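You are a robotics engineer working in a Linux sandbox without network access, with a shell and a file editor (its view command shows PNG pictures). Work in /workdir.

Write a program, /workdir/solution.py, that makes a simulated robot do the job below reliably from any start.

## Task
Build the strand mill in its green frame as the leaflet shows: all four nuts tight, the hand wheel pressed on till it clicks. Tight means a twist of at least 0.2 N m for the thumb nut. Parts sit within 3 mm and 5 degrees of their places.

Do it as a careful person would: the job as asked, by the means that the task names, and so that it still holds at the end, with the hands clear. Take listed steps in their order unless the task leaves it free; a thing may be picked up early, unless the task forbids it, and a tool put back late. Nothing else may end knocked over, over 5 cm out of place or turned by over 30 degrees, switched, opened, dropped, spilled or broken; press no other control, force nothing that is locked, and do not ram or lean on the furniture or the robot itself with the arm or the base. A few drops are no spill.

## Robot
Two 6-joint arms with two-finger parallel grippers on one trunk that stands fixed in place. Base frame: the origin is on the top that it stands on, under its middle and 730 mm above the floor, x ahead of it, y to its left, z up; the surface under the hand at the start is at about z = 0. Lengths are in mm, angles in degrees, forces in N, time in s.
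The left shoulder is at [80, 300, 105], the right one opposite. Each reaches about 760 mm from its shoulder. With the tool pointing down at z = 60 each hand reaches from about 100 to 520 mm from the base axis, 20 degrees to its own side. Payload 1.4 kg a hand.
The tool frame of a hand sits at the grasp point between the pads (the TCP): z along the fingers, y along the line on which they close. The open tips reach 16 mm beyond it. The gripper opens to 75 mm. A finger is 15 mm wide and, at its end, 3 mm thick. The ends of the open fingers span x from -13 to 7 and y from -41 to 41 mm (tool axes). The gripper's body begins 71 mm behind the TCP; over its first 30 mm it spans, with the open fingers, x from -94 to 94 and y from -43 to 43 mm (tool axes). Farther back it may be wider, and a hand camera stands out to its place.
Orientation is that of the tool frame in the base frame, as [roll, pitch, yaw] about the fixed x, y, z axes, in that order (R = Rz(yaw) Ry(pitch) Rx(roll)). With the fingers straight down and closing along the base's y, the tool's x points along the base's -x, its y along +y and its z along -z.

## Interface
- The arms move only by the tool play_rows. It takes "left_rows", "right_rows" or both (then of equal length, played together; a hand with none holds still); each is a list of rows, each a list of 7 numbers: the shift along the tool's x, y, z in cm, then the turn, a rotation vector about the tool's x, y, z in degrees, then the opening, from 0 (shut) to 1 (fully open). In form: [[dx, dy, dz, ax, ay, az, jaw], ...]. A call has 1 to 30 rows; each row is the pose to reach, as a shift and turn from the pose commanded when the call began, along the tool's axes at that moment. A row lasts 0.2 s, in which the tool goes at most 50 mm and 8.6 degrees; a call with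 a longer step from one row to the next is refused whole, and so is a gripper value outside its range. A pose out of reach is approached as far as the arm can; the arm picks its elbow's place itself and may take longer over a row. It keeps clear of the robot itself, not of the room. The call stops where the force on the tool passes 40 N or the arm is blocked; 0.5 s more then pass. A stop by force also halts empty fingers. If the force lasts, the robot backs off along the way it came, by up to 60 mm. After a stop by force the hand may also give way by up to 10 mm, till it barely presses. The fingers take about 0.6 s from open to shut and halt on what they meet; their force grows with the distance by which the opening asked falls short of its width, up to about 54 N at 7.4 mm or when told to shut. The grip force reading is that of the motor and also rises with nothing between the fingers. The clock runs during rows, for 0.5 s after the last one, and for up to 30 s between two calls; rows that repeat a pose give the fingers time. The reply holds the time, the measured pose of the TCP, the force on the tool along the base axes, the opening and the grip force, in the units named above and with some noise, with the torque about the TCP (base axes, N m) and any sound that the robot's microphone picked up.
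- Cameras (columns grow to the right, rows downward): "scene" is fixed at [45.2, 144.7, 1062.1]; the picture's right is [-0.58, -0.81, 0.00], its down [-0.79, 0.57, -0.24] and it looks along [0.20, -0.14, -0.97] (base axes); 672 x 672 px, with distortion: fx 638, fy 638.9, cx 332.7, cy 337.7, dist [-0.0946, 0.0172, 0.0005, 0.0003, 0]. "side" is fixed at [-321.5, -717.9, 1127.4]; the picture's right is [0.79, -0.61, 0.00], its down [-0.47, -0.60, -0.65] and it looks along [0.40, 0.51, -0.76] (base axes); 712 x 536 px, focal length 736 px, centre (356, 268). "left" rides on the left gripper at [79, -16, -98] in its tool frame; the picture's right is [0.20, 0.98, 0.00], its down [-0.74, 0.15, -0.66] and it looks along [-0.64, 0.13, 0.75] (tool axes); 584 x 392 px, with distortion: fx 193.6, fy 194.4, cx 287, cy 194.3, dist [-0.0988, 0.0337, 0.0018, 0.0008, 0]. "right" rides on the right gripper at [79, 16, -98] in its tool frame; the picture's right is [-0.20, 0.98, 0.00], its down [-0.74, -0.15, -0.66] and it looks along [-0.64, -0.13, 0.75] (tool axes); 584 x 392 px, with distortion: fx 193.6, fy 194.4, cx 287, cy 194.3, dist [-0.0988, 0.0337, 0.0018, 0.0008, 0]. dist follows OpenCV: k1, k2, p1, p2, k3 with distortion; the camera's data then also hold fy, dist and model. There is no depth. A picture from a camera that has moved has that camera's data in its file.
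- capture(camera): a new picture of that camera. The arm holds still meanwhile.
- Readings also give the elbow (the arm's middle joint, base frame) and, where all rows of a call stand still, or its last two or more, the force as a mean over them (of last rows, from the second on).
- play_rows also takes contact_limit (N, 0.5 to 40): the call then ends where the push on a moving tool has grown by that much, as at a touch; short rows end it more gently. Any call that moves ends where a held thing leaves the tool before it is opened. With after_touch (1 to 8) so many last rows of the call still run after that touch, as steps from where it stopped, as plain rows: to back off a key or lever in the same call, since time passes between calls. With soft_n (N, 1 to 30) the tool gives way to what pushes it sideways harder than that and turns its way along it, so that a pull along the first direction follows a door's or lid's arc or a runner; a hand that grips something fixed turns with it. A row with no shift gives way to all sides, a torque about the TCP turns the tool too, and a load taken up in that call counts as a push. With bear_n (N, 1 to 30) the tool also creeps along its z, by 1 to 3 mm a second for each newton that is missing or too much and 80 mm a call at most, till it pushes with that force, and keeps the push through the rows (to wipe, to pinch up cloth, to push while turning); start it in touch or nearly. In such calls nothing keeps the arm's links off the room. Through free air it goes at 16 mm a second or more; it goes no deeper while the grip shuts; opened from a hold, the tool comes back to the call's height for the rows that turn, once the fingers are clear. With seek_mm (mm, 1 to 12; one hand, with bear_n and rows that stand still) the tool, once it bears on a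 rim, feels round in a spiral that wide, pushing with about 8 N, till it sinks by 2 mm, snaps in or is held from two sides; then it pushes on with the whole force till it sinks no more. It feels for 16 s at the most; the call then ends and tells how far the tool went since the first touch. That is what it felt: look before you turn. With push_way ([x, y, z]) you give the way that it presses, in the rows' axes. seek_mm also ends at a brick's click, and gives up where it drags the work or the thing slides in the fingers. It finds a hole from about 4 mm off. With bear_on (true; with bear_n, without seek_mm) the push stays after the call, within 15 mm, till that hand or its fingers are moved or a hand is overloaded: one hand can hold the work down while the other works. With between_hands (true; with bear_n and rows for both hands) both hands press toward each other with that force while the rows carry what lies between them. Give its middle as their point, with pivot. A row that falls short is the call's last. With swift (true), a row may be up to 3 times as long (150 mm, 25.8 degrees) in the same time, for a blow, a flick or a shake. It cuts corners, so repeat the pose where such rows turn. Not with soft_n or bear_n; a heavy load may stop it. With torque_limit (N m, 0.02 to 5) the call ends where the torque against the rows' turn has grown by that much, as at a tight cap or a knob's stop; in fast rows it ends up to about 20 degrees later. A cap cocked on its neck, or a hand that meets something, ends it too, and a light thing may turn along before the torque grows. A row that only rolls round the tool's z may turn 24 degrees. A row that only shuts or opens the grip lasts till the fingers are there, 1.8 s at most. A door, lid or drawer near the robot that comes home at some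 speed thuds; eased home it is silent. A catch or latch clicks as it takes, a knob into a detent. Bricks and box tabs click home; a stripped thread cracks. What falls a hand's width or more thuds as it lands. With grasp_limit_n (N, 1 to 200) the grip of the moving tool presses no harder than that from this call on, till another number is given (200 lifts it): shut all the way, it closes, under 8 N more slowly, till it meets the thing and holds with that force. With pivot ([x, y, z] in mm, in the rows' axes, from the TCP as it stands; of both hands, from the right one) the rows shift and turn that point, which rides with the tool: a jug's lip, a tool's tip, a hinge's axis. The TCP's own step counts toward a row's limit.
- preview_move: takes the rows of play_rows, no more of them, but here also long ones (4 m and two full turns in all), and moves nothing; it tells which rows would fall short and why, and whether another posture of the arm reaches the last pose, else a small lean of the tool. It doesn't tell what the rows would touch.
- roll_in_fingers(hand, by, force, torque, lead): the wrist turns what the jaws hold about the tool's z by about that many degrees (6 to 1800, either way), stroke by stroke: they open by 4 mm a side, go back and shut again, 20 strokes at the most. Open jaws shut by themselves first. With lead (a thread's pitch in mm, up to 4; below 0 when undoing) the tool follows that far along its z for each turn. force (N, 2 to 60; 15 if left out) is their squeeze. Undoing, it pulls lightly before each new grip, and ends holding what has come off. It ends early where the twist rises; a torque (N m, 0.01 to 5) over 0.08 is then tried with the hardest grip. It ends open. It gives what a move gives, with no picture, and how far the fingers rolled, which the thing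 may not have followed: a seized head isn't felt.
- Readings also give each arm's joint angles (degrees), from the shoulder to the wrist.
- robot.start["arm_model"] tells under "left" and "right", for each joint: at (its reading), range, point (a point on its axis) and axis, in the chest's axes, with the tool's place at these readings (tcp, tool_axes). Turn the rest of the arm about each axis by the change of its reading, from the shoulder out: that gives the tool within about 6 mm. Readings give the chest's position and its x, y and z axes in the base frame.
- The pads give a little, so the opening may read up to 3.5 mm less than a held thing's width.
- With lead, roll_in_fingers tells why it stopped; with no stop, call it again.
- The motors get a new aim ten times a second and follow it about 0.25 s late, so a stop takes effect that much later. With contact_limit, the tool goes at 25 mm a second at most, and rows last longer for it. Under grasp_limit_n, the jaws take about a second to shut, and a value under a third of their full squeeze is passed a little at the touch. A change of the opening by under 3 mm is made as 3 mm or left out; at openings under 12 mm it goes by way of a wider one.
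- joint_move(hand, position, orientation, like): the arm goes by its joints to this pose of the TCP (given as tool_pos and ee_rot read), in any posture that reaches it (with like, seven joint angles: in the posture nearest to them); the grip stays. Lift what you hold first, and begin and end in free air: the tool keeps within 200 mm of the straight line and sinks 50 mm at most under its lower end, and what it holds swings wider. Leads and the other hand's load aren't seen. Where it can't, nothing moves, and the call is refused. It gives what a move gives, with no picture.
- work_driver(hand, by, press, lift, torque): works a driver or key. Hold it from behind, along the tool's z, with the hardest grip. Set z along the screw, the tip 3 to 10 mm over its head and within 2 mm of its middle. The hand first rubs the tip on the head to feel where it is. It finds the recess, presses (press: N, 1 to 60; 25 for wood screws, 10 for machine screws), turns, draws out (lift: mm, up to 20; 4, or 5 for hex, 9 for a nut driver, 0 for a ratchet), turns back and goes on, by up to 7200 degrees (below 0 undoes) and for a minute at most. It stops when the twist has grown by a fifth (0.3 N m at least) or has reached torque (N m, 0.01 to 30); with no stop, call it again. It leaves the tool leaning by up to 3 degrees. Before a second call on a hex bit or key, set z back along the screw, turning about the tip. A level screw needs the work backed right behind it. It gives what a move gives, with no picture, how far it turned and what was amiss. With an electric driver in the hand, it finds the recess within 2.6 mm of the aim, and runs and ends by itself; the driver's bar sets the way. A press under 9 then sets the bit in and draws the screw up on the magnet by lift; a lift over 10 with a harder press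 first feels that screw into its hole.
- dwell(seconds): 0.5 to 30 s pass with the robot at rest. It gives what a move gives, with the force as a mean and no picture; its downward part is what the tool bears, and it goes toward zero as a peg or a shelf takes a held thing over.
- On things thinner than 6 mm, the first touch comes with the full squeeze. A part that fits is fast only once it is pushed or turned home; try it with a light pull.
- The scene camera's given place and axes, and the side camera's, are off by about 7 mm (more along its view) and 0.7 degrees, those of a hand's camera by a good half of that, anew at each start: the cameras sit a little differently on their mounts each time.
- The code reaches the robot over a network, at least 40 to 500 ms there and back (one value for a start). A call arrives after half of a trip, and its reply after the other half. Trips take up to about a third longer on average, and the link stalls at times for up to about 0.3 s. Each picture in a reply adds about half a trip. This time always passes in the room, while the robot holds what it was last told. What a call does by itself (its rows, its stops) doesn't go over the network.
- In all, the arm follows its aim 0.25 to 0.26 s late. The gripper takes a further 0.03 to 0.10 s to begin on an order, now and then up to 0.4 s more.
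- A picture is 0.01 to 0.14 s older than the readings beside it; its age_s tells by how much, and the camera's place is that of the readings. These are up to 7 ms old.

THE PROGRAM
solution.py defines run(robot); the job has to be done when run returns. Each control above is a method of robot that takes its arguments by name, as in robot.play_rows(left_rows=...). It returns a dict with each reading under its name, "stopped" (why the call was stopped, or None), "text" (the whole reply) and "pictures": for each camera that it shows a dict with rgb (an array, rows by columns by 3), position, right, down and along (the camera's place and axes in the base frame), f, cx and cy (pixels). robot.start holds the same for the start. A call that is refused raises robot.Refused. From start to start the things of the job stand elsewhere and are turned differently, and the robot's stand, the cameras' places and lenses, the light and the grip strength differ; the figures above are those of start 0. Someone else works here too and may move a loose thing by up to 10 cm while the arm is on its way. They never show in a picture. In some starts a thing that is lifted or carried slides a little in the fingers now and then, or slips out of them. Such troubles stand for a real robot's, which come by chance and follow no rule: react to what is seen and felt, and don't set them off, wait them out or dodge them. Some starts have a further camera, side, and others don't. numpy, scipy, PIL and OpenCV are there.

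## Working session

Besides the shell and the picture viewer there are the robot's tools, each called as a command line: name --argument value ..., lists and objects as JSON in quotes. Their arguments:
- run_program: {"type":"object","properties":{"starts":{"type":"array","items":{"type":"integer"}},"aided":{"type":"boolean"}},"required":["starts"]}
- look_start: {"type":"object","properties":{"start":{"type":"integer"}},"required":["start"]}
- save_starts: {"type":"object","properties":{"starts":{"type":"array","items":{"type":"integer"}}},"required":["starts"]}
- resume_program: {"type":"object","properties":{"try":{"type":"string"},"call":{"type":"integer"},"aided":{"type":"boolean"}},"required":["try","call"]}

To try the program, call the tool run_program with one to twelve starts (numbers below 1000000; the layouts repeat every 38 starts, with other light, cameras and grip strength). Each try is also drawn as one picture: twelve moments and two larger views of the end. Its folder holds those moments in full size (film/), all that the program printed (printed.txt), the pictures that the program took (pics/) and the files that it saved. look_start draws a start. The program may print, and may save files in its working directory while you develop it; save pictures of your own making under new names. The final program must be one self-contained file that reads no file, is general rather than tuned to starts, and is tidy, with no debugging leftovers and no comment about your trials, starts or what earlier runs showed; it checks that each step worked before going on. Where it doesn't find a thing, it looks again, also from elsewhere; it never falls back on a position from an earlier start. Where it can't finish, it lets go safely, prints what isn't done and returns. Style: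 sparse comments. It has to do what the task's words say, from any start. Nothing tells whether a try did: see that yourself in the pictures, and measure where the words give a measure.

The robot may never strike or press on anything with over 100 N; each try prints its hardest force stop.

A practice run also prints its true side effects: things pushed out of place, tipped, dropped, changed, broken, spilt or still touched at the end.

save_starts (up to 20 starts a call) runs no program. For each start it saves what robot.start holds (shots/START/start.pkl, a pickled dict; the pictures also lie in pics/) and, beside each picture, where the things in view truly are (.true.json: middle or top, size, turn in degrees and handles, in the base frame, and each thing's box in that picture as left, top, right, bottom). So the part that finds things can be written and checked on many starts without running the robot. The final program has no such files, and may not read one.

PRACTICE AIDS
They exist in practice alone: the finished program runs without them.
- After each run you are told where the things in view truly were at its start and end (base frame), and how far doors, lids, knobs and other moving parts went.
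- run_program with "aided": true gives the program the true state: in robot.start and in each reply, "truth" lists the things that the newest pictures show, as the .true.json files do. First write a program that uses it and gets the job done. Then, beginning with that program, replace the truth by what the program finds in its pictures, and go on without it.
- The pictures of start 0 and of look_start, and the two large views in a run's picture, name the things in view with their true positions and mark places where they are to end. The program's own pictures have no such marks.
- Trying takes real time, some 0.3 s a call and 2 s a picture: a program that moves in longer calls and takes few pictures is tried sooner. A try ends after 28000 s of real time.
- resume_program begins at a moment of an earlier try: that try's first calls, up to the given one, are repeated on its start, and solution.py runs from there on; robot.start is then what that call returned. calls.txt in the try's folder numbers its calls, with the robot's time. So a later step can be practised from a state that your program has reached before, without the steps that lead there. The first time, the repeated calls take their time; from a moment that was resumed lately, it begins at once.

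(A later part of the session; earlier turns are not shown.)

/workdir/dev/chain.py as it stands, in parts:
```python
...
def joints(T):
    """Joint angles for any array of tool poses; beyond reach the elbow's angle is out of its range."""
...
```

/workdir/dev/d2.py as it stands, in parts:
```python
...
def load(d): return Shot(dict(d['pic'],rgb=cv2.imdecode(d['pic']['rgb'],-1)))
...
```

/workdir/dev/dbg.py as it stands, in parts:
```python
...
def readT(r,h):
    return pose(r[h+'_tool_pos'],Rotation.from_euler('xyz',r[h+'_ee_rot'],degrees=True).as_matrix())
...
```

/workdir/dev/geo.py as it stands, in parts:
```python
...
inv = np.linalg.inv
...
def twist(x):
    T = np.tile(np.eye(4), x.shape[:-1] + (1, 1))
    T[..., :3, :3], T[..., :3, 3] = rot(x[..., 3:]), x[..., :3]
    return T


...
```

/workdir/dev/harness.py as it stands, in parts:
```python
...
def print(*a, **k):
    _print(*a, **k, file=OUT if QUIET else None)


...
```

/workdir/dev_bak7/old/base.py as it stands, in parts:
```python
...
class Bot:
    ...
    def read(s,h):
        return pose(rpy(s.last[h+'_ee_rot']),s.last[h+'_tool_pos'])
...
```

```bash
cd /workdir/dev; cat job.py
```

```text
# ---------------------------------------------------------------- taking a part and setting it in

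TIGHT, NUT_OPENING = 0.2, 38.0


class Handler(Planner):
    def locate(self, arm, part, shot, reach=14):
        """Fits a loose part near where it is thought to be."""
        solids, view = part.kind.solids, inv(shot.T)
        if part.holder:
            self.locate_holder(arm, part.holder, shot, reach)
        others, steel = arm.in_view() + self.around(shot, [part]), part.kind.paint == "steel"
        near, wide = (table_doubt(part.T, *size, loose=6 * part.askew) for size in ((2, 2), (12, 10)))
        tries = [(near, None)] * bool(part.holder or reach <= 5)
        if not part.holder:
            tries += [] if steel else [(wide, cover(shot, solids, view @ part.T, reach)[2])]
            tries += [(wide, None)]
        for doubt, start in tries:
            before = arm.tool  #D
            fit = arm.sight(shot, solids, part.T, others, (4, 3, 2, 2), doubt, start, 0.17 if steel else 0.3)
            print('  locate %s %.2f a%.2f n%.0f s%.1f' % (part.kind.name, fit.score, fit.agree, fit.count, fit.surprise), fit.good, self.robot.n, untwist(inv(part.T) @ fit.place)[[0, 1, 5]], untwist(inv(before) @ arm.tool))  #D
            NOTE('locate', shot, fit)  #D
            if fit.good:
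                part.T = fit.place
                if part.kind is BRASS and abs(part.T[2, 2]) > 0.9:
                    part.ribs += ribs(shot, fit.T)
                    print('  ribs %.1f' % part.ribs, round(part.T[2, 2]))  #D
                    if part.ribs * part.T[2, 2] < -1:
                        say('flipped', self.robot.n)  #D
                        part.T = part.T @ pose(R=rot(OVER))
                return True
        return False

    def locate_holder(self, arm, holder, shot, reach):
        T, parts = self.holders[holder], [p for p in self.parts if p.holder is holder]
        solids = holder.solids + [s for p in parts for s in placed(p.kind.solids, inv(T) @ p.T)]
        start = cover(shot, solids, inv(shot.T) @ T, reach)[2] if reach > 14 else None
        fit = arm.sight(shot, solids, T, arm.in_view(), (7, 5, 3, 2, 2), table_doubt(T, reach / 4, 1, 0), start, 0.25)
        print('  holder %.2f a%.2f n%.0f s%.1f' % (fit.score, fit.agree, fit.count, fit.surprise), fit.good, untwist(inv(T) @ fit.place)[[0, 1, 5]])  #D
        NOTE('holder', shot, fit)  #D
        if fit.good:
            self.holders[holder] = fit.place
            for part in parts:
                part.T = fit.place @ inv(T) @ part.T

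    def recognise(self, part, shots, fits):
        """Makes out what a loose part is and how it lies; fits are those of the earlier shots."""
        shot, point = shots[-1], part.T[:3, 3]
        new = self.make_out(shot, part.kind, point, 22, part.astray, [part])
        if not part.astray and not (new and new[0].score > (0.2 if part.kind.paint == "steel" else 0.5)):
            part.astray = True
            new = self.make_out(shot, part.kind, point, 22, True, [part])
        same = settle_on(shot, part.kind.solids, part.T, (8, 6, 4, 3, 2), self.around(shot, [part]),
                         ASKEW if part.askew else 1.0)
        for fit in new[:4] + [weigh(shot, same, part.kind, 1.1 if part.sure else 0.6)]:
            fit.tried = {shot: fit}
            fits.append(fit)
        for fit, other in itertools.product(fits, shots):
            if other not in fit.tried:
                again = settle_on(other, fit.kind.solids, fit.place, (4, 3, 2), self.around(other, [part]),
                                  ASKEW if fit.askew else 1.0)
                stayed = max(fit.kind.apart(fit.place, again.place)) < 12
                fit.tried[other] = weigh(other, again, fit.kind, fit.odds * stayed)
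        fits.sort(key=lambda fit: -sum(f.merit for f in fit.tried.values()))
        print('  recognise', self.robot.n, [(f.kind.name[:5] + '*' * f.askew, ' '.join('%.2f/%.0f' % (g.score, g.merit) for g in f.tried.values()), '%.1f' % f.place[2, 2]) for f in fits[:3]])  #D
        if not any(plausible(f, True) or f.score > 0.35 for f in fits[0].tried.values()):
            return False
        best = fits[0].tried[shot]
        part.kind, part.T, part.askew = best.kind, best.place, best.askew
        self.parts = [p for p in self.parts if p is part or p.state != "loose" or norm(p.T[:3, 3] - part.T[:3, 3]) > 15]
        return len(shots) > part.astray

    def inspect(self, arm, part):
        """Looks at a part and its neighbours from near by; a part that is not there is forgotten."""
        shots, fits = [], []
        for shot in self.views(arm, part.T[:3, 3], 190, 3):
            shots.append(shot)
            known = part.holder or self.recognise(part, shots, fits)
            if known and self.locate(arm, part, shot, 25 if part.holder else 4):
                part.seen_by, part.sure = part.seen_by | {arm}, True
                self.lost_at = self.lost_at if self.missing() or not part.astray else None
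                return self.review(shot)
        self.forget(part)
        if not part.sure:
            self.mirages.append(part.T[:3, 3])
        for shot in shots:
            self.review(shot)

    def see_grip(self, arm, shot, slid=False):
        """Fits the held part; a free fit is believed only where it is clearly the better one."""
        others, wide = arm.in_view(False) + self.around(shot), (9, 6, 4, 3, 2, 2)

        def fitted(doubt, reaches, turn=0):
            grip = pose(EZ * (TIP - PAD), rot(EY * turn)) @ pose(EZ * (PAD - TIP)) @ arm.grip
            scene = [(arm.part.kind.solids, inv(arm.lens) @ grip)] + others
            return Fit(shot, scene, 0, adjoint(inv(grip)) @ np.diag(doubt), reaches)

        fit, moved = fitted((1, 0.2, 1, 0.2, 0.3, 0.2), (3, 2, 2)), fitted((5, 0.3, 5, 0.3, 0.5, 0.3), wide)
        angles = (0,) if moved.score > 0.5 else range(-30, 31, 10)
        turned = max((fitted((5, 0.3, 5, 0.6, 6, 0.6), wide, turn) for turn in angles), key=lambda f: f.count)
        free = turned if turned.count > 1.12 * moved.count else moved
        print('  grip %.2f n%.0f s%.1f' % (fit.score, fit.count, fit.surprise), self.robot.n, untwist(arm.lens @ fit.T @ inv(arm.grip)), 'free %.2f n%.0f' % (free.score, free.count), untwist(arm.lens @ free.T @ inv(arm.grip)))  #D
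        if free.count > 1.3 * fit.count + 5 or slid and free.count > fit.count:
            fit = free
            say('slid', arm.part.kind.name, self.robot.n, untwist(arm.lens @ free.T @ inv(arm.grip)))  #D
        NOTE('grip', shot, fit)  #D
        arm.grip = arm.lens @ fit.T
        if fit.score < 0.25: say('unsure grip', arm.part.kind.name, self.robot.n)  #D

    def pick(self, move):
        arm, part = move.arm, move.part
        part.seen_by, arm.trying = set(), part.T @ move.grasp
        self.use(arm)
        self.travel(arm, shifted(part.T @ move.grasp, EZ * LIFT), move.gap)
        for height, within, reach in ((LIFT, 0, 14), (20, 1.5, 5), (0, 1.0, 3)):
            if within and norm(arm.reach(shifted(part.T @ move.grasp, EZ * height), within)[:3]) > 4:
                raise Trouble(f"the {arm.name} hand does not get to the {part.kind.name}")
            seen = self.locate(arm, part, self.hide(arm.look(), arm), reach)
            if height and not seen or (part.T @ move.grasp)[2, 2] > 0:
                raise Trouble(f"the {part.kind.name} does not lie as it did")
        part.ribs = 0.0
        arm.set_jaw(0, 3, grasp_limit_n=200)
        print('  gap', arm.gap, move.width, arm.reply[arm.name + '_finger_force'])  #D
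        if not -4.5 < arm.gap - move.width < 2:
            part.astray = not part.holder
            raise Trouble(f"the fingers did not get hold of the {part.kind.name}")
        grip = inv(arm.tool) @ part.T
        across = move.grip[1, :3]
        skew = np.degrees(np.cross(grip[:3, :3] @ across, EY))
        arm.grip = pose((grip[0, 3], move.grip[1, 3], grip[2, 3]), rot(skew) @ grip[:3, :3])
        arm.part, arm.width, arm.trying = part, move.width, None
        part.state, part.holder, part.astray, part.askew = "held", None, False, False
        arm.slide(shifted(arm.tool, EZ * LIFT))
        self.see_grip(arm, arm.look(), norm(skew) > 6)

    def push_aside(self, part, arm, start, shift, gap):
        """Slides a part along the table with the fingertips."""
        part.seen_by, arm.trying, start = set(), start, shifted(start, -part.T[:3, 3])
        self.use(arm)
        self.travel(arm, shifted(start, part.T[:3, 3] + EZ * LIFT), gap)
        for height in (12, 0):
            self.locate(arm, part, self.hide(arm.look(), arm), 5)
            if norm(arm.reach(shifted(start, part.T[:3, 3] + EZ * height), 1.5)[:3]) > 5:
                raise Trouble(f"the {arm.name} hand does not get behind the {part.kind.name}")
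        part.T, part.astray, part.ribs = shifted(part.T, shift), True, 0.0
        end = shifted(start, part.T[:3, 3] + 6 * unit(shift))
        arm.refuge = end[:3, 3] + EZ * LIFT, -EZ
        arm.slide(end, 5)
        say('pushed', part.kind.name, arm.name, shift, untwist(inv(end) @ arm.tool), arm.force, self.robot.n)  #D
        arm.slide(shifted(end, -8 * unit(shift) + EZ * 3))
        arm.slide(shifted(arm.tool, EZ * LIFT))
        arm.trying = None

    def let_go(self, arm, width, state):
        part = arm.part
        arm.set_jaw(min(75, width), 3)
        part.T, part.state, arm.part, arm.trying = arm.tool @ arm.grip, state, None, None

    def set_down(self, move):
        arm, part = move.arm, move.part
        self.travel(arm, shifted(move.T, EZ * LIFT) @ inv(arm.grip))
        self.see_grip(arm, arm.look())
        arm.reach(shifted(move.T, EZ * 8) @ inv(arm.grip), 1.5)
        for height in range(3, -14, -2):
            arm.slide(shifted(move.T, EZ * height) @ inv(arm.grip), 4)
            if (arm.tool @ arm.grip)[2, 3] - move.T[2, 3] - height > 2.5:
                break
        arm.slide(shifted(move.T, EZ * (height + 1.5)) @ inv(arm.grip), 4)
        say('set down', part.kind.name, move.T[:2, 3], height, self.robot.n)  #D
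        self.let_go(arm, arm.width + 4, "loose")
        arm.set_jaw(opening(arm.width))
        part.shifts += 1
        part.T = move.rest
        part.astray = part.kind.turnover(move.rest, part.kind.rests[0]) > 5 or not np.allclose(move.T, move.rest)
        arm.slide(shifted(arm.tool, EZ * LIFT))

    def lay_down(self, arm):
        """Opens the hand just over a free place, however the part lies in it."""
        part, spots = arm.part, self.stations(arm.part, [arm])
        if not spots:
            raise Trouble(f"there is no place to put down the {part.kind.name}")
        T = pose(spots[0], lean(arm.bearing(spots[0]), 0))
        low = min(carry(T @ arm.grip, part.kind.corners)[:, 2].min(), T[2, 3] - TIP)
        self.travel(arm, shifted(T, EZ * (LIFT - low)))
        arm.reach(shifted(T, EZ * (3 - low)), 2, pace=6)
        self.let_go(arm, opening(arm.width), "loose")
        part.astray, part.shifts = True, part.shifts + 1
        say('laid down', part.kind.name, self.robot.n)  #D
        arm.slide(shifted(arm.tool, EZ * 2 * LIFT))

    def hover(self, move, height, within):
        """Holds the part so far out from its seat, and looks at both, till they are in line."""
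        arm, goal = move.arm, move.seat.out(move.T, height)
        for _ in range(4):
            arm.reach(goal @ inv(arm.grip), within)
            shot = self.hide(arm.look(), arm)
            self.sight_frame(arm, shot)
            self.see_grip(arm, shot)
            off = untwist(inv(goal) @ arm.tool @ arm.grip)
            print('  hover', height, '->', untwist(pose(-goal[:3, 3]) @ arm.tool @ arm.grip @ inv(goal) @ pose(goal[:3, 3])))  #D
            if np.abs(off).max() < 2.5 * within:
                return
            if norm(off[3:]) > 4 and self.with_grip(move).cost == np.inf:
                raise Trouble(f"the {arm.part.kind.name} has slid too far in the fingers")

    def with_grip(self, move):
        """The rest of a move, given how the part lies in the hand."""
        arm = move.arm
        return Move(move.part, None, Ends(arm, self.room(arm), move.part.kind, move.T, move.seat, True))

    def press(self, arm, seat, T, height, pace=4):
        """Asks for the held part to come so near its seat; gives how far it trails."""
        goal = seat.out(T, height)
        arm.slide(goal @ inv(arm.grip), pace)
        lag = goal[:3, 3] - (arm.tool @ arm.grip)[:3, 3]
        print('  press %.1f' % height, 'lag', lag, 'force', arm.force, self.robot.n)  #D
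        return lag

    def feel_in(self, arm, seat, T):
        """Pecks at the likeliest places of the seat's mouth till the part goes in; gives the seat as felt."""
        spots = np.mgrid[-5:5.1:0.5, -5:5.1:0.5].reshape(2, -1).T @ (EX, np.cross(seat.way, EX))
        chance, offset, lead = np.exp(-(norm(spots, axis=1) / 2.2) ** 2), np.zeros(3), np.zeros(3)
        for _ in range(18):
            path = []
            for height in seat.mouth - np.arange(-1, 12, 2.5):
                lag = self.press(arm, seat, shifted(T, offset + lead), height)
                behind = lag @ seat.way
                met = offset + lead - lag + seat.way * behind
                depth = seat.mouth - height - behind
                if depth > (3.3 if seat.kind is NUT else 6):
                    return shifted(T, met)
                path = [met] if behind < 1.2 else path + [met]
                if behind < 1.2 and height > seat.mouth - 2:
                    lead = np.clip(lead + 0.8 * (offset - met), -3, 3)
                if behind > (4 if depth > 1 else 2.5) and height < seat.mouth:
                    break
            chance *= 1 - 0.9 * np.exp(-(norm(spots[:, None] - np.array(path), axis=2).min(1) / 1.2) ** 2)
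            chance *= 1 - 0.3 * np.exp(-norm(spots - offset, axis=1) ** 2)
            say('peck', seat.name, offset[[0, 1 + (seat.kind is WHEEL)]], met[[0, 1 + (seat.kind is WHEEL)]], '%.1f' % (height + behind - seat.mouth), self.robot.n)  #D
            offset = spots[chance.argmax()]
            arm.slide(seat.out(shifted(T, offset + lead), seat.mouth + 5) @ inv(arm.grip), 8)
        raise Trouble(f"the {seat.name} does not go in")

    def approach(self, move):
        """Brings the part to its seat and into the mouth; gives the seat as felt."""
        arm, seat = move.arm, move.seat
        arm.trying = move.T @ inv(arm.grip)
        self.travel(arm, seat.out(move.T, seat.clear) @ inv(arm.grip), way=seat.way)
        self.hover(move, seat.clear, 1.5)
        if seat.clear > seat.mouth + 30:
            self.hover(move, seat.clear - 10, 1.0)
        self.hover(move, seat.mouth + 5, 0.7)
        arm.sounds.clear()
        felt = self.feel_in(arm, seat, move.T)
        print(seat.name, arm.name, 'felt', felt[:3, 3] - move.T[:3, 3], self.robot.n)  #D
        return felt

    def leave_in(self, move, width, distance):
        """Lets go of a part in its seat and draws the hand back."""
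        arm, seat = move.arm, move.seat
        self.let_go(arm, width, "placed")
        seat.part, move.part.T = move.part, seat.out(move.T, seat.stop)
        arm.slide(seat.out(arm.tool, distance))

    def insert(self, move):
        arm, seat = move.arm, move.seat
        felt, low = self.approach(move), move.fall or -2
        rocks = [3 * EY, -3 * EY, 3 * EX, -3 * EX]
        for height in np.linspace(seat.mouth - 10, low, max(seat.mouth - 11 - int(low), 0) // 8 + 2)[1:]:
            behind = self.press(arm, seat, felt, height, 8) @ seat.way
            while rocks and behind > 3.5 and height + behind > seat.fall + 6:
                rocked = pose(felt[:3, 3], rot(rocks.pop(0)) @ felt[:3, :3])
                behind = self.press(arm, seat, rocked, height) @ seat.way
                say('rocked', seat.name, len(rocks), '%.0f %.1f' % (height, behind), self.robot.n)  #D
                felt = rocked if behind < 3 else felt
            if behind > 4.5:
                break
        if behind > 3:
            self.press(arm, seat, felt, height + behind - 1)
            if height + behind > seat.fall + 6:
                raise Trouble(f"the {seat.name} jams on its way in")
        self.leave_in(move, arm.width + 6, seat.clear - max(low, 0))
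        self.confirm(arm, seat)
        seat.done = True

    def confirm(self, arm, seat):
        """Makes sure, from where the hand is or else from other sides, that the part is where it should be by now."""
        part = seat.part
        for shot in itertools.chain([self.hide(arm.look(), arm)], self.views(arm, part.T[:3, 3], 190, 2)):
            self.sight_frame(arm, shot)
            doubt = adjoint(pose(R=part.T[:3, :3].T)) @ np.diag([*(0.5 + 3 * np.abs(seat.way)), 0.5, 0.5, 0.5])
            scene = [(part.kind.solids, inv(shot.T) @ part.T)] + arm.in_view() + self.around(shot, [part])
            fit = Fit(shot, scene, 0, doubt, (5, 3, 2, 2))
            off = (shot.T @ fit.T)[:3, 3] - part.T[:3, 3]
            print('  check', seat.name, '%.2f a%.2f n%.0f' % (fit.score, fit.agree, fit.count), off, self.robot.n)  #D
            NOTE('check', shot, fit)  #D
            if fit.score > 0.25 and fit.count > 10 and -3 < off @ seat.way < 4 + seat.stop:
                return
            say('doubt', seat.name, '%.2f n%.0f' % (fit.score, fit.count), off, self.robot.n)  #D
        seat.part, part.state, part.astray, part.askew = None, "loose", True, True
        raise Trouble(f"the {seat.name} is not in its place")

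    # ------------------------------------------------------------ the nuts

    def stroke(self, arm, seat):
        """The longest clockwise turn of the hand round a stud, as a row of poses."""
        room, centre = self.room(arm, [seat.part]), seat.T[:3, 3] + EZ * 5
        bearing, options = arm.bearing(centre), []
        for forward in range(0, 46, 5):
            tools = np.array([pose(centre, lean(bearing + swing, forward)) @ pose(EZ * (PAD - TIP))
                              for swing in np.arange(120, -121, -7.5)])
            fine = leeway(arm.solve(tools, rough=True)) > 9
            for z in (0, 20):
                fine &= room.clearance(arm, shifted(tools, EZ * z), NUT_OPENING) > 1.5
            for good, run in itertools.groupby(range(len(tools)), fine.__getitem__):
                run = list(run)
                spare = max(0, len(run) - 19) // 2
                if good:
                    options.append((min(len(run), 19) - forward / 8, tools[run[spare:spare + 19]]))
        return max(options, key=lambda option: option[0], default=(0, []))[1]

    def tighten(self, seat):
        """Runs a nut down its stud, stroke by stroke, till the wrist feels well over the twist asked for."""
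        arm, tools = max(((arm, self.stroke(arm, seat)) for arm in self.arms),
                         key=lambda option: len(option[1]) + 6 * (not option[0].is_parked()))
        if len(tools) < 5:
            raise Trouble(f"there is no room to turn the {seat.name}")
        self.use(arm)
        print('stroke', seat.name, arm.name, len(tools), 'lean %.0f' % np.degrees(np.arccos(-tools[0][2, 2])))  #D
        above = shifted(tools[0], EZ * 20)
        self.travel(arm, above, NUT_OPENING)
        self.confirm(arm, seat)
        self.travel(arm, above, NUT_OPENING)
        arm.reach(above, 1.5)
        if norm(arm.reach(tools[0], 1.5)[:3]) > 7:
            raise Trouble(f"the fingers do not get round the {seat.name}")
        idle, twists, snug = [0.0], [0.0], False
        for count in range(9 * 48 // (len(tools) - 1)):
            arm.set_jaw(0, grasp_limit_n=32 if len(twists) < 12 else 200)
            if not 21 < arm.gap < 28:
                raise Trouble(f"the fingers missed the {seat.name}")
            qs, at = arm.solve(shifted(tools, -EZ)) + arm.trim, 0
            if not snug:
                snug = arm.follow(qs, torque_limit=0.2) or arm.torque[2] - np.median(idle) > 0.2
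                at = norm(qs - arm.q, axis=1).argmin()
                idle += [arm.torque[2]] * (not snug)
                print('  stroke', count, at, arm.gap, arm.force, arm.torque, (arm.tool @ pose(EZ * 10))[:3, 3] - seat.T[:3, 3], self.robot.n)  #D
            while snug and at + 1 < len(qs):
                at += 1
                arm.follow(qs[at:at + 1])
                twists.append(arm.torque[2] - np.median(idle))
                print('  twist', at, arm.gap, arm.force, arm.torque, (arm.tool @ pose(EZ * 10))[:3, 3] - seat.T[:3, 3], self.robot.n)  #D
                if min(twists[-2:]) > 1.8 * TIGHT or (np.array(twists) > 1.6 * TIGHT).sum() > 5:
                    print('tight after', count, 'strokes', np.array(twists[-5:]), 'idle %.2f' % np.median(idle), self.robot.n)  #D
                    arm.set_jaw(NUT_OPENING)
                    arm.slide(shifted(arm.tool, EZ * 30))
                    seat.part.T = seat.T
                    self.confirm(arm, seat)
                    seat.done = True
                    return
            snug = snug and (twists[-1] > 0.15 or len(twists) < 4)
            if count == 0:
                self.sight_frame(arm, self.hide(arm.look(), arm))
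            arm.set_jaw(NUT_OPENING)
            arm.follow(arm.solve(tools[at::-1]) + arm.trim)
        raise Trouble(f"the {seat.name} does not get tight")

    def set_nut(self, move):
        felt = self.approach(move)
        for height in (3.5, 5.5):
            self.press(move.arm, move.seat, felt, height)
        self.leave_in(move, NUT_OPENING, 20)

    # ------------------------------------------------------------ the wheel

    def press_on(self, move):
        """Slides the wheel on, then pushes along the shaft, harder and harder, till it clicks."""
        arm, seat = move.arm, move.seat

        def clicked():
            return any("snap" in sound or "click" in sound for sound in arm.sounds)

        felt = self.approach(move)
        for height in range(4, -9, -2):
            if self.press(arm, seat, felt, height) @ seat.way > 2.5 or clicked():
                break
        q = arm.solve(shifted(arm.tool, seat.way))
        for push in np.arange(3, 36, 2.5):
            if clicked() or norm(arm.force) > 35:
                break
            arm.follow([q + arm.trim + levers(q, seat.way @ arm.foot[:3, :3]) * push / STIFFNESS], 6)
            print('  push', push, arm.force, arm.torque, (arm.tool @ arm.grip)[:3, 3] - move.T[:3, 3], arm.sounds, self.robot.n)  #D
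        print('wheel', arm.sounds, arm.force, 'push', push, (arm.tool @ arm.grip)[:3, 3] - move.T[:3, 3])  #D
        arm.follow([arm.q + arm.trim], 6)
        if not clicked():
            raise Trouble("the hand wheel does not click")
        self.leave_in(move, opening(arm.width), seat.clear)
        seat.part.T, seat.done = move.T, True


# ---------------------------------------------------------------- the job

class Job(Handler):
    def __init__(self, robot):
        super().__init__(robot)
        self.steps, self.sought = seats(), None

    def loose(self):
        return [p for p in self.parts if p.state == "loose" and p.kind is self.empty[0].kind]

    def look_for_parts(self):
        kind = self.empty[0].kind
        if self.missing() and self.sought != (self.missing(), kind in self.missing()) or not self.loose():
            self.search(kind)
            self.sought = self.missing(), kind in self.missing()
        if not self.loose():
            self.fallen.add(kind)
            self.mirages, self.lost_at = [], None
            raise Trouble(f"no {kind.name} is to be seen")

    def adopt(self, part):
        """Counts a part that has dropped into its seat as set in."""
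        for seat in self.empty:
            T = seat.out(seat.T, seat.stop)
            distance, angle = part.kind.apart(part.T, T)
            if seat.kind is part.kind is not WHEEL and distance < 4.5 and angle < 12:
                part.T, part.state, seat.part = T, "placed", part
                say('adopted', seat.name, distance, angle)  #D

    def fetch(self):
        """Takes one step toward holding a part for an empty seat; gives the move once it is held."""
        self.look_for_parts()
        for part in self.parts:
            if part.state == "loose" and part.astray and not part.seen_by:
                self.inspect(self.nearest_arm(part.T[:3, 3]), part)
                return self.adopt(part) if part.seen_by else None
        move = self.plan(self.loose(), self.empty)
        if move.cost > 80 and not all(arm.is_parked() for arm in self.arms):
            self.use(None)
            move = self.plan(self.loose(), self.empty)
        seen = [p for p in self.loose() if p.seen_by]
        if seen and move.part not in seen:
            other = self.plan(seen, self.empty)
            move = other if other.cost < move.cost + 6 else move
        for part in self.loose():
            if move.cost > 80 and self.squeeze == 6 and part.seen_by and not part.holder and not part.askew:
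                cost, *push = self.nudge(part)
                print('nudge', cost, move.cost)  #D
                if cost + 20 < move.cost:
                    return self.push_aside(part, *push)
        if move.cost == np.inf:
            self.squeeze = min(self.squeeze + 3, 6)
            for part in self.loose():
                part.seen_by, part.astray = set(), not part.holder
            raise Trouble(f"there is no way to take a {self.empty[0].kind.name}")
        print('plan', move.part.kind.name, move.part.T[:3, 3], move.arm.name, move.seat and move.seat.name, '%.0f' % move.cost, move.fall)  #D
        if move.arm not in move.part.seen_by:
            return self.inspect(move.arm, move.part)
        self.pick(move)
        self.squeeze = 0.0
        return self.with_grip(move)

    def advance(self, step):
        """Does the next thing that a step of the leaflet needs."""
        self.empty = [seat for seat in step if not seat.part]
        for seat in step:
            if seat.part and not seat.done:
                if seat.kind is NUT:
                    return self.tighten(seat)
                self.confirm(self.nearest_arm(seat.T[:3, 3]), seat)
                seat.done = True
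                return
        move = None if self.held() else self.fetch()
        if not self.held():
            return
        if move is None:
            move = self.relay(self.held(), self.empty)
        if move.cost == np.inf:
            move = self.plan([self.held()], self.empty)
        if move.cost == np.inf:
            self.lay_down(self.busy_arm())
        elif move.seat:
            {NUT: self.set_nut, WHEEL: self.press_on}.get(move.part.kind, self.insert)(move)
        else:
            self.set_down(move)

    def busy_arm(self):
        return next((arm for arm in self.arms if arm.part), None)

    def held(self):
        return self.busy_arm() and self.busy_arm().part

    def recover(self):
        """Frees the hands after a trouble, and notes what was lost or did not work."""
        for arm in self.arms:
            if arm.part and not arm.holds():
                arm.part.T = arm.tool @ arm.grip
                self.forget(arm.part)
                arm.part = self.sought = None
            elif arm.trying is not None:
                arm.snags.append(arm.trying)
            arm.trying = None
            if not arm.part and arm.jaw == 0 and arm.gap > 2:
                arm.set_jaw(min(75, arm.gap + 12))
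            arm.back_out()

    def fill(self, step, count):
        """Works on a step till so many of its seats are done."""
        troubles, shaken = 0, False
        for _ in range(50):
            if sum(seat.done for seat in step) >= count:
                return
            try:
                if shaken:
                    self.recover()
                shaken = False
                self.advance(step)
            except (Trouble, ValueError, cv2.error) as trouble:
                say('TROUBLE', self.robot.n, str(trouble)[:90])  #D
                if not isinstance(trouble, Trouble): say(traceback.format_exc()[-400:])  #D
                troubles, shaken = troubles + 1, True
                if troubles > 12:
                    raise
            if not shaken and not self.held():  #D
                mark(self, 'done')  #D
        raise Trouble(f"the {step[0].kind.name} takes too many tries")

    def build(self):
        for step in self.steps:
            for count in range(1, len(step) + 1):
                self.fill(step, count)

    def stand_down(self):
        """Puts down what a hand holds and folds the arms away."""
        for _ in range(3):
            with contextlib.suppress(Trouble):
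                self.recover()
                if self.held():
                    move = self.relay(self.held(), [], onward=False)
                    if move.cost < np.inf:
                        self.set_down(move)
                    else:
                        self.lay_down(self.busy_arm())
                return self.use(None)


def run(robot):
    job = Job(robot)
    try:
        job.survey()
        job.build()
    except Exception as trouble:
        print("Gave up:", trouble)
    job.stand_down()
    undone = [seat.name for step in job.steps for seat in step if not seat.done]
    print("Not done: " + ", ".join(undone) if undone else "The strand mill is built.")
```

```bash
cd /workdir/dev; cat lib.py dbg.py t2_.py tr.py x1.py; cat room.py
```

```text
for _f in ['geo','see','parts','chain','room','find','arm','bench','plan','job','harness','dbg']:
    exec(compile(open(f'/workdir/dev/{_f}.py').read(),_f,'exec'))
import pickle,glob,json,sys,time
from mont import mont,label
np.set_printoptions(precision=2,suppress=True,linewidth=200)
class Run:
    def __init__(s,run,st=''):
        s.dir=sorted(glob.glob(f'/workdir/runs/{int(run):03d}_start{st}' if st!='' else f'/workdir/runs/{int(run):03d}_*')+glob.glob(f'/workdir/runs/{int(run):03d}_start{st}_*'))[0]
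        log,s.notes,s.check=pickle.load(open(s.dir+'/log.pkl','rb'))
        s.log={n:(name,k,r) for n,name,k,r in log}
    def pic(s,n,cam=None):
        ps=s.log[n][2]['pictures'];p=ps[cam] if cam else list(ps.values())[0]
        return dict(p,rgb=cv2.imdecode(p['rgb'],cv2.IMREAD_UNCHANGED))
    def pics(s,a=1,b=1e9): return [n for n,(name,k,r) in s.log.items() if r['pictures'] and a<=n<=b]
    def job(s,n): return thaw(s.check[n][1])
    def draw(s,n,sc=1,crop=None,tags=None,centre=None,dots=True):
        im=cv2.resize(s.pic(n)['rgb'][...,::-1],None,fx=sc,fy=sc,interpolation=cv2.INTER_CUBIC);allp=[];names=[]
        last={}
        for m,tag,uv,tr,ms,T in s.notes:
            if m==n and (tags is None or any(t in tag for t in tags)): last[tag]=uv,tr,ms
        for tag,(uv,tr,ms) in last.items():
            if 'frame' not in tag or len(last)==1: allp.append(uv)
            names.append(tag)
            for p,t,m in zip((uv+.5)*sc-.5,tr,ms):
                col=(255,0,0) if t<.03 else (0,0,255) if abs(m)>1 else (0,255,255)
                if dots:cv2.circle(im,tuple(int(x) for x in p*16),9,col,-1,cv2.LINE_AA,4)
        if crop:
            w,h=(crop,crop) if np.isscalar(crop) else crop
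            if centre is not None:c=np.array(centre)*sc
            elif allp:p=np.vstack(allp);c=(p.min(0)+p.max(0))/2*sc
            else:c=np.array(im.shape[1::-1])/2
            x=int(np.clip(c[0]-w//2,0,max(0,im.shape[1]-w)));y=int(np.clip(c[1]-h//2,0,max(0,im.shape[0]-h)))
            im=im[y:y+h,x:x+w]
        return label(im,f'{n} '+','.join(names))
def readT(r,h):
    return pose(r[h+'_tool_pos'],Rotation.from_euler('xyz',r[h+'_ee_rot'],degrees=True).as_matrix())
def draw(shot,raw,items,sc=2,crop=None,tag=''):
    im=cv2.resize(raw[...,::-1],None,fx=sc,fy=sc,interpolation=cv2.INTER_CUBIC)
    allp=[]
    for o,T in items:
        uv=shot.pixels(carry(T,o.points));allp.append(uv)
        tr=getattr(o,'trust',np.ones(len(uv)));ms=o.miss(shot,T) if hasattr(o,'found') else 0*tr
        for p,t,m in zip((uv+.5)*sc-.5,tr,ms):
            col=(255,0,0) if t<.03 else (0,0,255) if abs(m)>1 else (0,255,255)
            cv2.circle(im,tuple(int(x) for x in p*16),10,col,-1,cv2.LINE_AA,4)
    if crop:
        p=np.vstack(allp);c=((p.min(0)+p.max(0))/2*sc).astype(int) if len(p) else shot.size*sc//2
        x=int(np.clip(c[0]-crop//2,0,max(0,im.shape[1]-crop)));y=int(np.clip(c[1]-crop//2,0,max(0,im.shape[0]-crop)))
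        im=im[y:y+crop,x:x+crop]
    return label(im,tag)
exec(open('/workdir/dev/rp.py').read())
replay(*map(int,sys.argv[1:5]))
"""tr.py run start a b : trace of calls"""
exec(open('/workdir/dev/lib.py').read())
run,st,a,b=map(int,sys.argv[1:5]);R=Run(run,st)
for m in range(a,b+1):
    nm,k,x=R.log[m];h=[q[:-5] for q in k if q.endswith('_rows')]
    if h and h[0]+'_tool_pos' in x:
        h=h[0];print(m,nm[:4],h[0],len(k[h+'_rows']),x[h+'_tool_pos'],x[h+'_ee_rot'],x[h+'_finger_gap'],x[h+'_ft_force'],np.round(x[h+'_joint angles']),(x['stopped'] or '')[:30],*[v for q,v in x.items() if 'out of reach' in q])
    else:print(m,nm,k if nm!='preview_move' else x['text'][:150].replace('\n',' '))
def experiment(job):
    try:
        if not RESUME:
            job.survey()
            mark(job,'surveyed')
        job.build()
    except Trouble as t:
        say('GAVE UP',t)
    finally:
        say('done',sum(s.done for st in job.steps for s in st),'of 16')
    job.stand_down()

# ---------------------------------------------------------------- keeping clear

class Hull:
    """Convex solids as planes, corners and points along their edges."""

    def __init__(self, solids, spacing=8):
        self.planes = [np.c_[s.normals, -s.offsets].astype(np.float32) for s in solids]
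        self.corners = np.vstack([s.points for s in solids])
        self.lo, self.hi = self.corners.min(0), self.corners.max(0)
        self.wires = {fine: wire(solids, spacing * (1 if fine else 2.5)) for fine in (False, True)}

    def distance(self, points, horizon):
        """For each set of points, how near it comes."""
        flatted = points.reshape(-1, 3)
        near = np.flatnonzero(((flatted > self.lo - horizon) & (flatted < self.hi + horizon)).all(1))
        out = np.full(len(flatted), horizon, np.float32)
        if len(near):
            lifted = np.vstack([flatted[near].T, np.ones(len(near))]).astype(np.float32)
            out[near] = np.minimum(np.min([(planes @ lifted).max(0) for planes in self.planes], 0), horizon)
        return out.reshape(points.shape[:-1]).min(-1)


# The wall behind the table, the window sill, and the neighbouring tables' things.
BEYOND = [[box((385, 600), pm(900), (0, 900))], [box((320, 600), (500, 900), (0, 300))]] + [
    [box(pm(600), (s * 740, s * 900), (0, 240))] for s in (-1, 1)]
HULLS = {}


def hull(solids):
    if id(solids) not in HULLS:
        HULLS[id(solids)] = solids, Hull(solids, 4 if solids in FINGERS.values() else 20 if solids in LIMBS else 8)
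    return HULLS[id(solids)][1]


class Room:
    """The table and a list of (solids, pose, room to leave) as obstacles. Care, from 1 down, scales the room that the
    arm wants, and how much wider than a part the fingers open."""
    HORIZON = 24

    def __init__(self, items, floor=0.0, care=1.0):
        self.floor, self.care, self.play = floor, care, 3 + 13 * care
        self.items = [(hull(solids), inv(T), pad) for solids, T, pad in items]
        corners = [carry(T, hull(solids).corners) for solids, T, _ in items]
        self.corners = corners
        self.lo = np.array([c.min(0) - pad for c, (_, _, pad) in zip(corners, items)])
        self.hi = np.array([c.max(0) + pad for c, (_, _, pad) in zip(corners, items)])

    def distance(self, solids, poses, fine=True, want=0):
        """How much room, over what it wants, a body has in each pose."""
        body, horizon = hull(solids), self.HORIZON + want
        cloud = carry(poses, body.wires[fine])
        out = np.minimum(cloud[..., 2].min(1) - self.floor, horizon)
        lo, hi = cloud.min(1)[:, None] - horizon, cloud.max(1)[:, None] + horizon
        near = ((self.lo < hi) & (self.hi > lo)).all(2)
        for k in np.flatnonzero(near.any(0)):
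            (other, into, pad), rows = self.items[k], near[:, k]
            out[rows] = np.min([out[rows], other.distance(carry(into, cloud[rows]), horizon + pad) - pad,
                                body.distance(carry(inv(poses[rows]), self.corners[k]), horizon + pad) - pad], 0)
        return out - want

    def clearance(self, arm, tools, gap, held=None, fine=True, enough=-np.inf):
        """The room that the arm has at each tool pose; held is (solids, pose in the tool)."""
        tools = np.reshape(tools, (-1, 4, 4))
        links = arm.foot @ chain(joints(inv(arm.foot) @ tools))
        bodies = [(PALM, tools, 3), (WRIST, tools, 6)]
        bodies += [(FINGERS[side], tools @ pose(EY * side * gap / 2), 0) for side in (-1, 1)]
        bodies += [(LIMBS[k], links[:, k], 10) for k in (3, 2)] + ([(held[0], tools @ held[1], 0)] if held else [])
        room = np.full(len(tools), float(self.HORIZON))
        for solids, poses, want in bodies:
            room = np.minimum(room, self.distance(solids, poses, fine, want * self.care))
            if np.any(room < enough):
                return room
        return np.minimum(room, arm.own_room(arm.solve(tools, rough=True), gap)[1])
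```

```bash
cd /workdir/dev; cat > q1.py <<'EOF'
exec(open('/workdir/dev/lib.py').read())
R=Run(44,112)
J=R.job(164)
a=[x for x in J.arms if x.name=='left'][0]
print('x',a.x.reshape(7,6))
aim=a.aim.copy()
for m in range(165,187):
    nm,k,x=R.log[m]
    if 'left_rows' in k:
        r=np.array(k['left_rows'])[-1]
        aim=aim@twist(r[:6]*(10,10,10,1,1,1))
        rd=readT(x,'left')
        print(m,'aim q',joints(inv(a.base)@aim),'read q',joints(inv(a.base)@rd),'aim-read',aim[:3,3]-rd[:3,3], x['left_joint angles'])
print(R.log[172][2]['text'])
print(J.robot if hasattr(J,'robot') else '')
EOF
python3 q1.py; python3 - <<'EOF'
import pickle,glob
s=pickle.load(open(sorted(glob.glob('/workdir/shots/*/start.pkl'))[0],'rb'))
print(s['arm_model']['left'])
EOF
```

```text
x [[-17.33   7.99   0.08   0.2   -0.39  -0.35]
 [  0.47  -0.29  -1.46   0.19   0.15   0.1 ]
 [  0.     0.     0.01   0.02  -0.01  -0.  ]
 [ -0.15  -0.18   0.36  -2.93   0.48  -0.51]
 [  0.     0.02   0.12  -0.16  -0.63   0.  ]
 [  0.16   0.18  -0.07  -0.29  -0.44   0.03]
 [ -0.05  -0.01  -0.01  -0.    -0.09  -0.  ]]
165 aim q [-44.17 -20.62  43.77 -16.54  21.46  98.9 ] read q [-42.24 -18.59  39.94 -13.18  20.97  95.61] aim-read [ -2.48  -2.41 -11.69] [42.3, -18.6, 0.0, 130.0, 76.8, 110.9, 95.7]
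167 aim q [-44.1  -20.    46.23 -19.55  21.59  98.55] read q [-42.64 -17.89  42.23 -15.42  21.21  95.82] aim-read [ -0.84  -2.72 -12.45] [42.7, -17.9, 0.0, 132.3, 74.5, 111.2, 95.8]
168 aim q [-45.13 -21.49  49.03 -22.46  21.86 100.47] read q [-43.2  -19.45  45.19 -18.59  21.07  97.35] aim-read [ -0.83  -2.68 -11.56] [43.3, -19.5, 0.0, 135.3, 71.4, 111.1, 97.5]
169 aim q [-45.55 -21.8   49.23 -22.56  21.98 101.04] read q [-43.97 -19.76  45.41 -18.69  21.34  98.02] aim-read [ -0.54  -2.29 -11.53] [44.0, -19.8, 0.0, 135.4, 71.3, 111.3, 98.1]
170 aim q [-45.6  -21.9   49.23 -22.56  22.16 101.23] read q [-43.81 -19.68  45.26 -18.63  21.33  98.24] aim-read [ -0.75  -2.09 -11.63] [43.9, -19.7, 0.0, 135.3, 71.3, 111.3, 98.2]
172 aim q [-45.46 -20.33  52.96 -27.76  22.12 101.36] read q [-43.94 -18.65  49.11 -23.6   21.32  98.51] aim-read [ -0.24  -1.68 -12.08] [44.0, -18.6, 0.0, 139.1, 66.4, 111.3, 98.5]
173 aim q [-45.5  -20.2   52.98 -27.76  22.3  101.5 ] read q [-43.83 -18.76  49.15 -23.54  21.32  98.5 ] aim-read [  0.09  -1.74 -12.48] [43.8, -18.7, 0.0, 139.2, 66.4, 111.3, 98.5]
174 aim q [-45.52 -20.08  52.98 -27.76  22.42 101.59] read q [-44.21 -18.72  49.16 -23.34  21.53  99.33] aim-read [  0.54  -1.36 -12.73] [44.3, -18.7, 0.0, 139.2, 66.6, 111.6, 99.4]
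175 aim q [-45.47 -20.    52.98 -27.75  22.43 101.37] read q [-44.21 -18.72  49.16 -23.34  21.53  99.33] aim-read [  0.42  -1.04 -12.91] [44.3, -18.7, 0.0, 139.2, 66.6, 111.6, 99.4]
176 aim q [-45.63 -21.83  46.64 -19.24  22.4  101.93] read q [-43.6  -19.97  43.19 -16.24  21.57  99.  ] aim-read [ -2.02  -1.73 -10.18] [43.7, -20.0, 0.0, 133.2, 73.8, 111.6, 99.1]
177 aim q [-35.7  -22.8   37.17 -20.47   2.91  20.5 ] read q [-34.69 -19.56  32.83 -16.24   2.73  19.18] aim-read [ -2.13  -2.33 -11.5 ] [34.7, -19.5, 0.0, 122.9, 73.7, 92.7, 19.2]
{'at': [0.23, 24.7, 0.0, 74.24, 80.77, 89.76, 0.53], 'range': [[-148.0, 173.0], [-88.0, 118.0], [0.0, 0.0], [2.0, 175.0], [-88.0, 88.0], [2.0, 178.0], [-118.0, 118.0]], 'point': [[60.0, 300.0, -40.9], [80.0, 299.9, 0.0], [80.0, 299.9, 0.0], [190.3, 299.5, 239.9], [441.7, 298.4, 261.0], [481.6, 298.3, 187.2], [442.2, 298.3, 151.8]], 'axis': [[0.0, 0.0, -1.0], [0.004, 1.0, 0.0], [0.0, 0.0, 0.0], [0.004, 1.0, 0.0], [0.004, 1.0, 0.0], [1.0, -0.004, 0.005], [-0.005, 0.0042, 1.0]], 'slides': [False, False, False, False, False, False, False], 'tcp': [398.9, 297.5, 20.5], 'tool_axes': [[-1.0, -0.0053, -0.005], [-0.0052, 1.0, -0.0042], [0.005, -0.0042, -1.0]]}Traceback (most recent call last):
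  File "/workdir/dev/q1.py", line 12, in <module>
    rd=readT(x,'left')
  File "dbg", line 34, in readT
KeyError: 'left_tool_pos'
```

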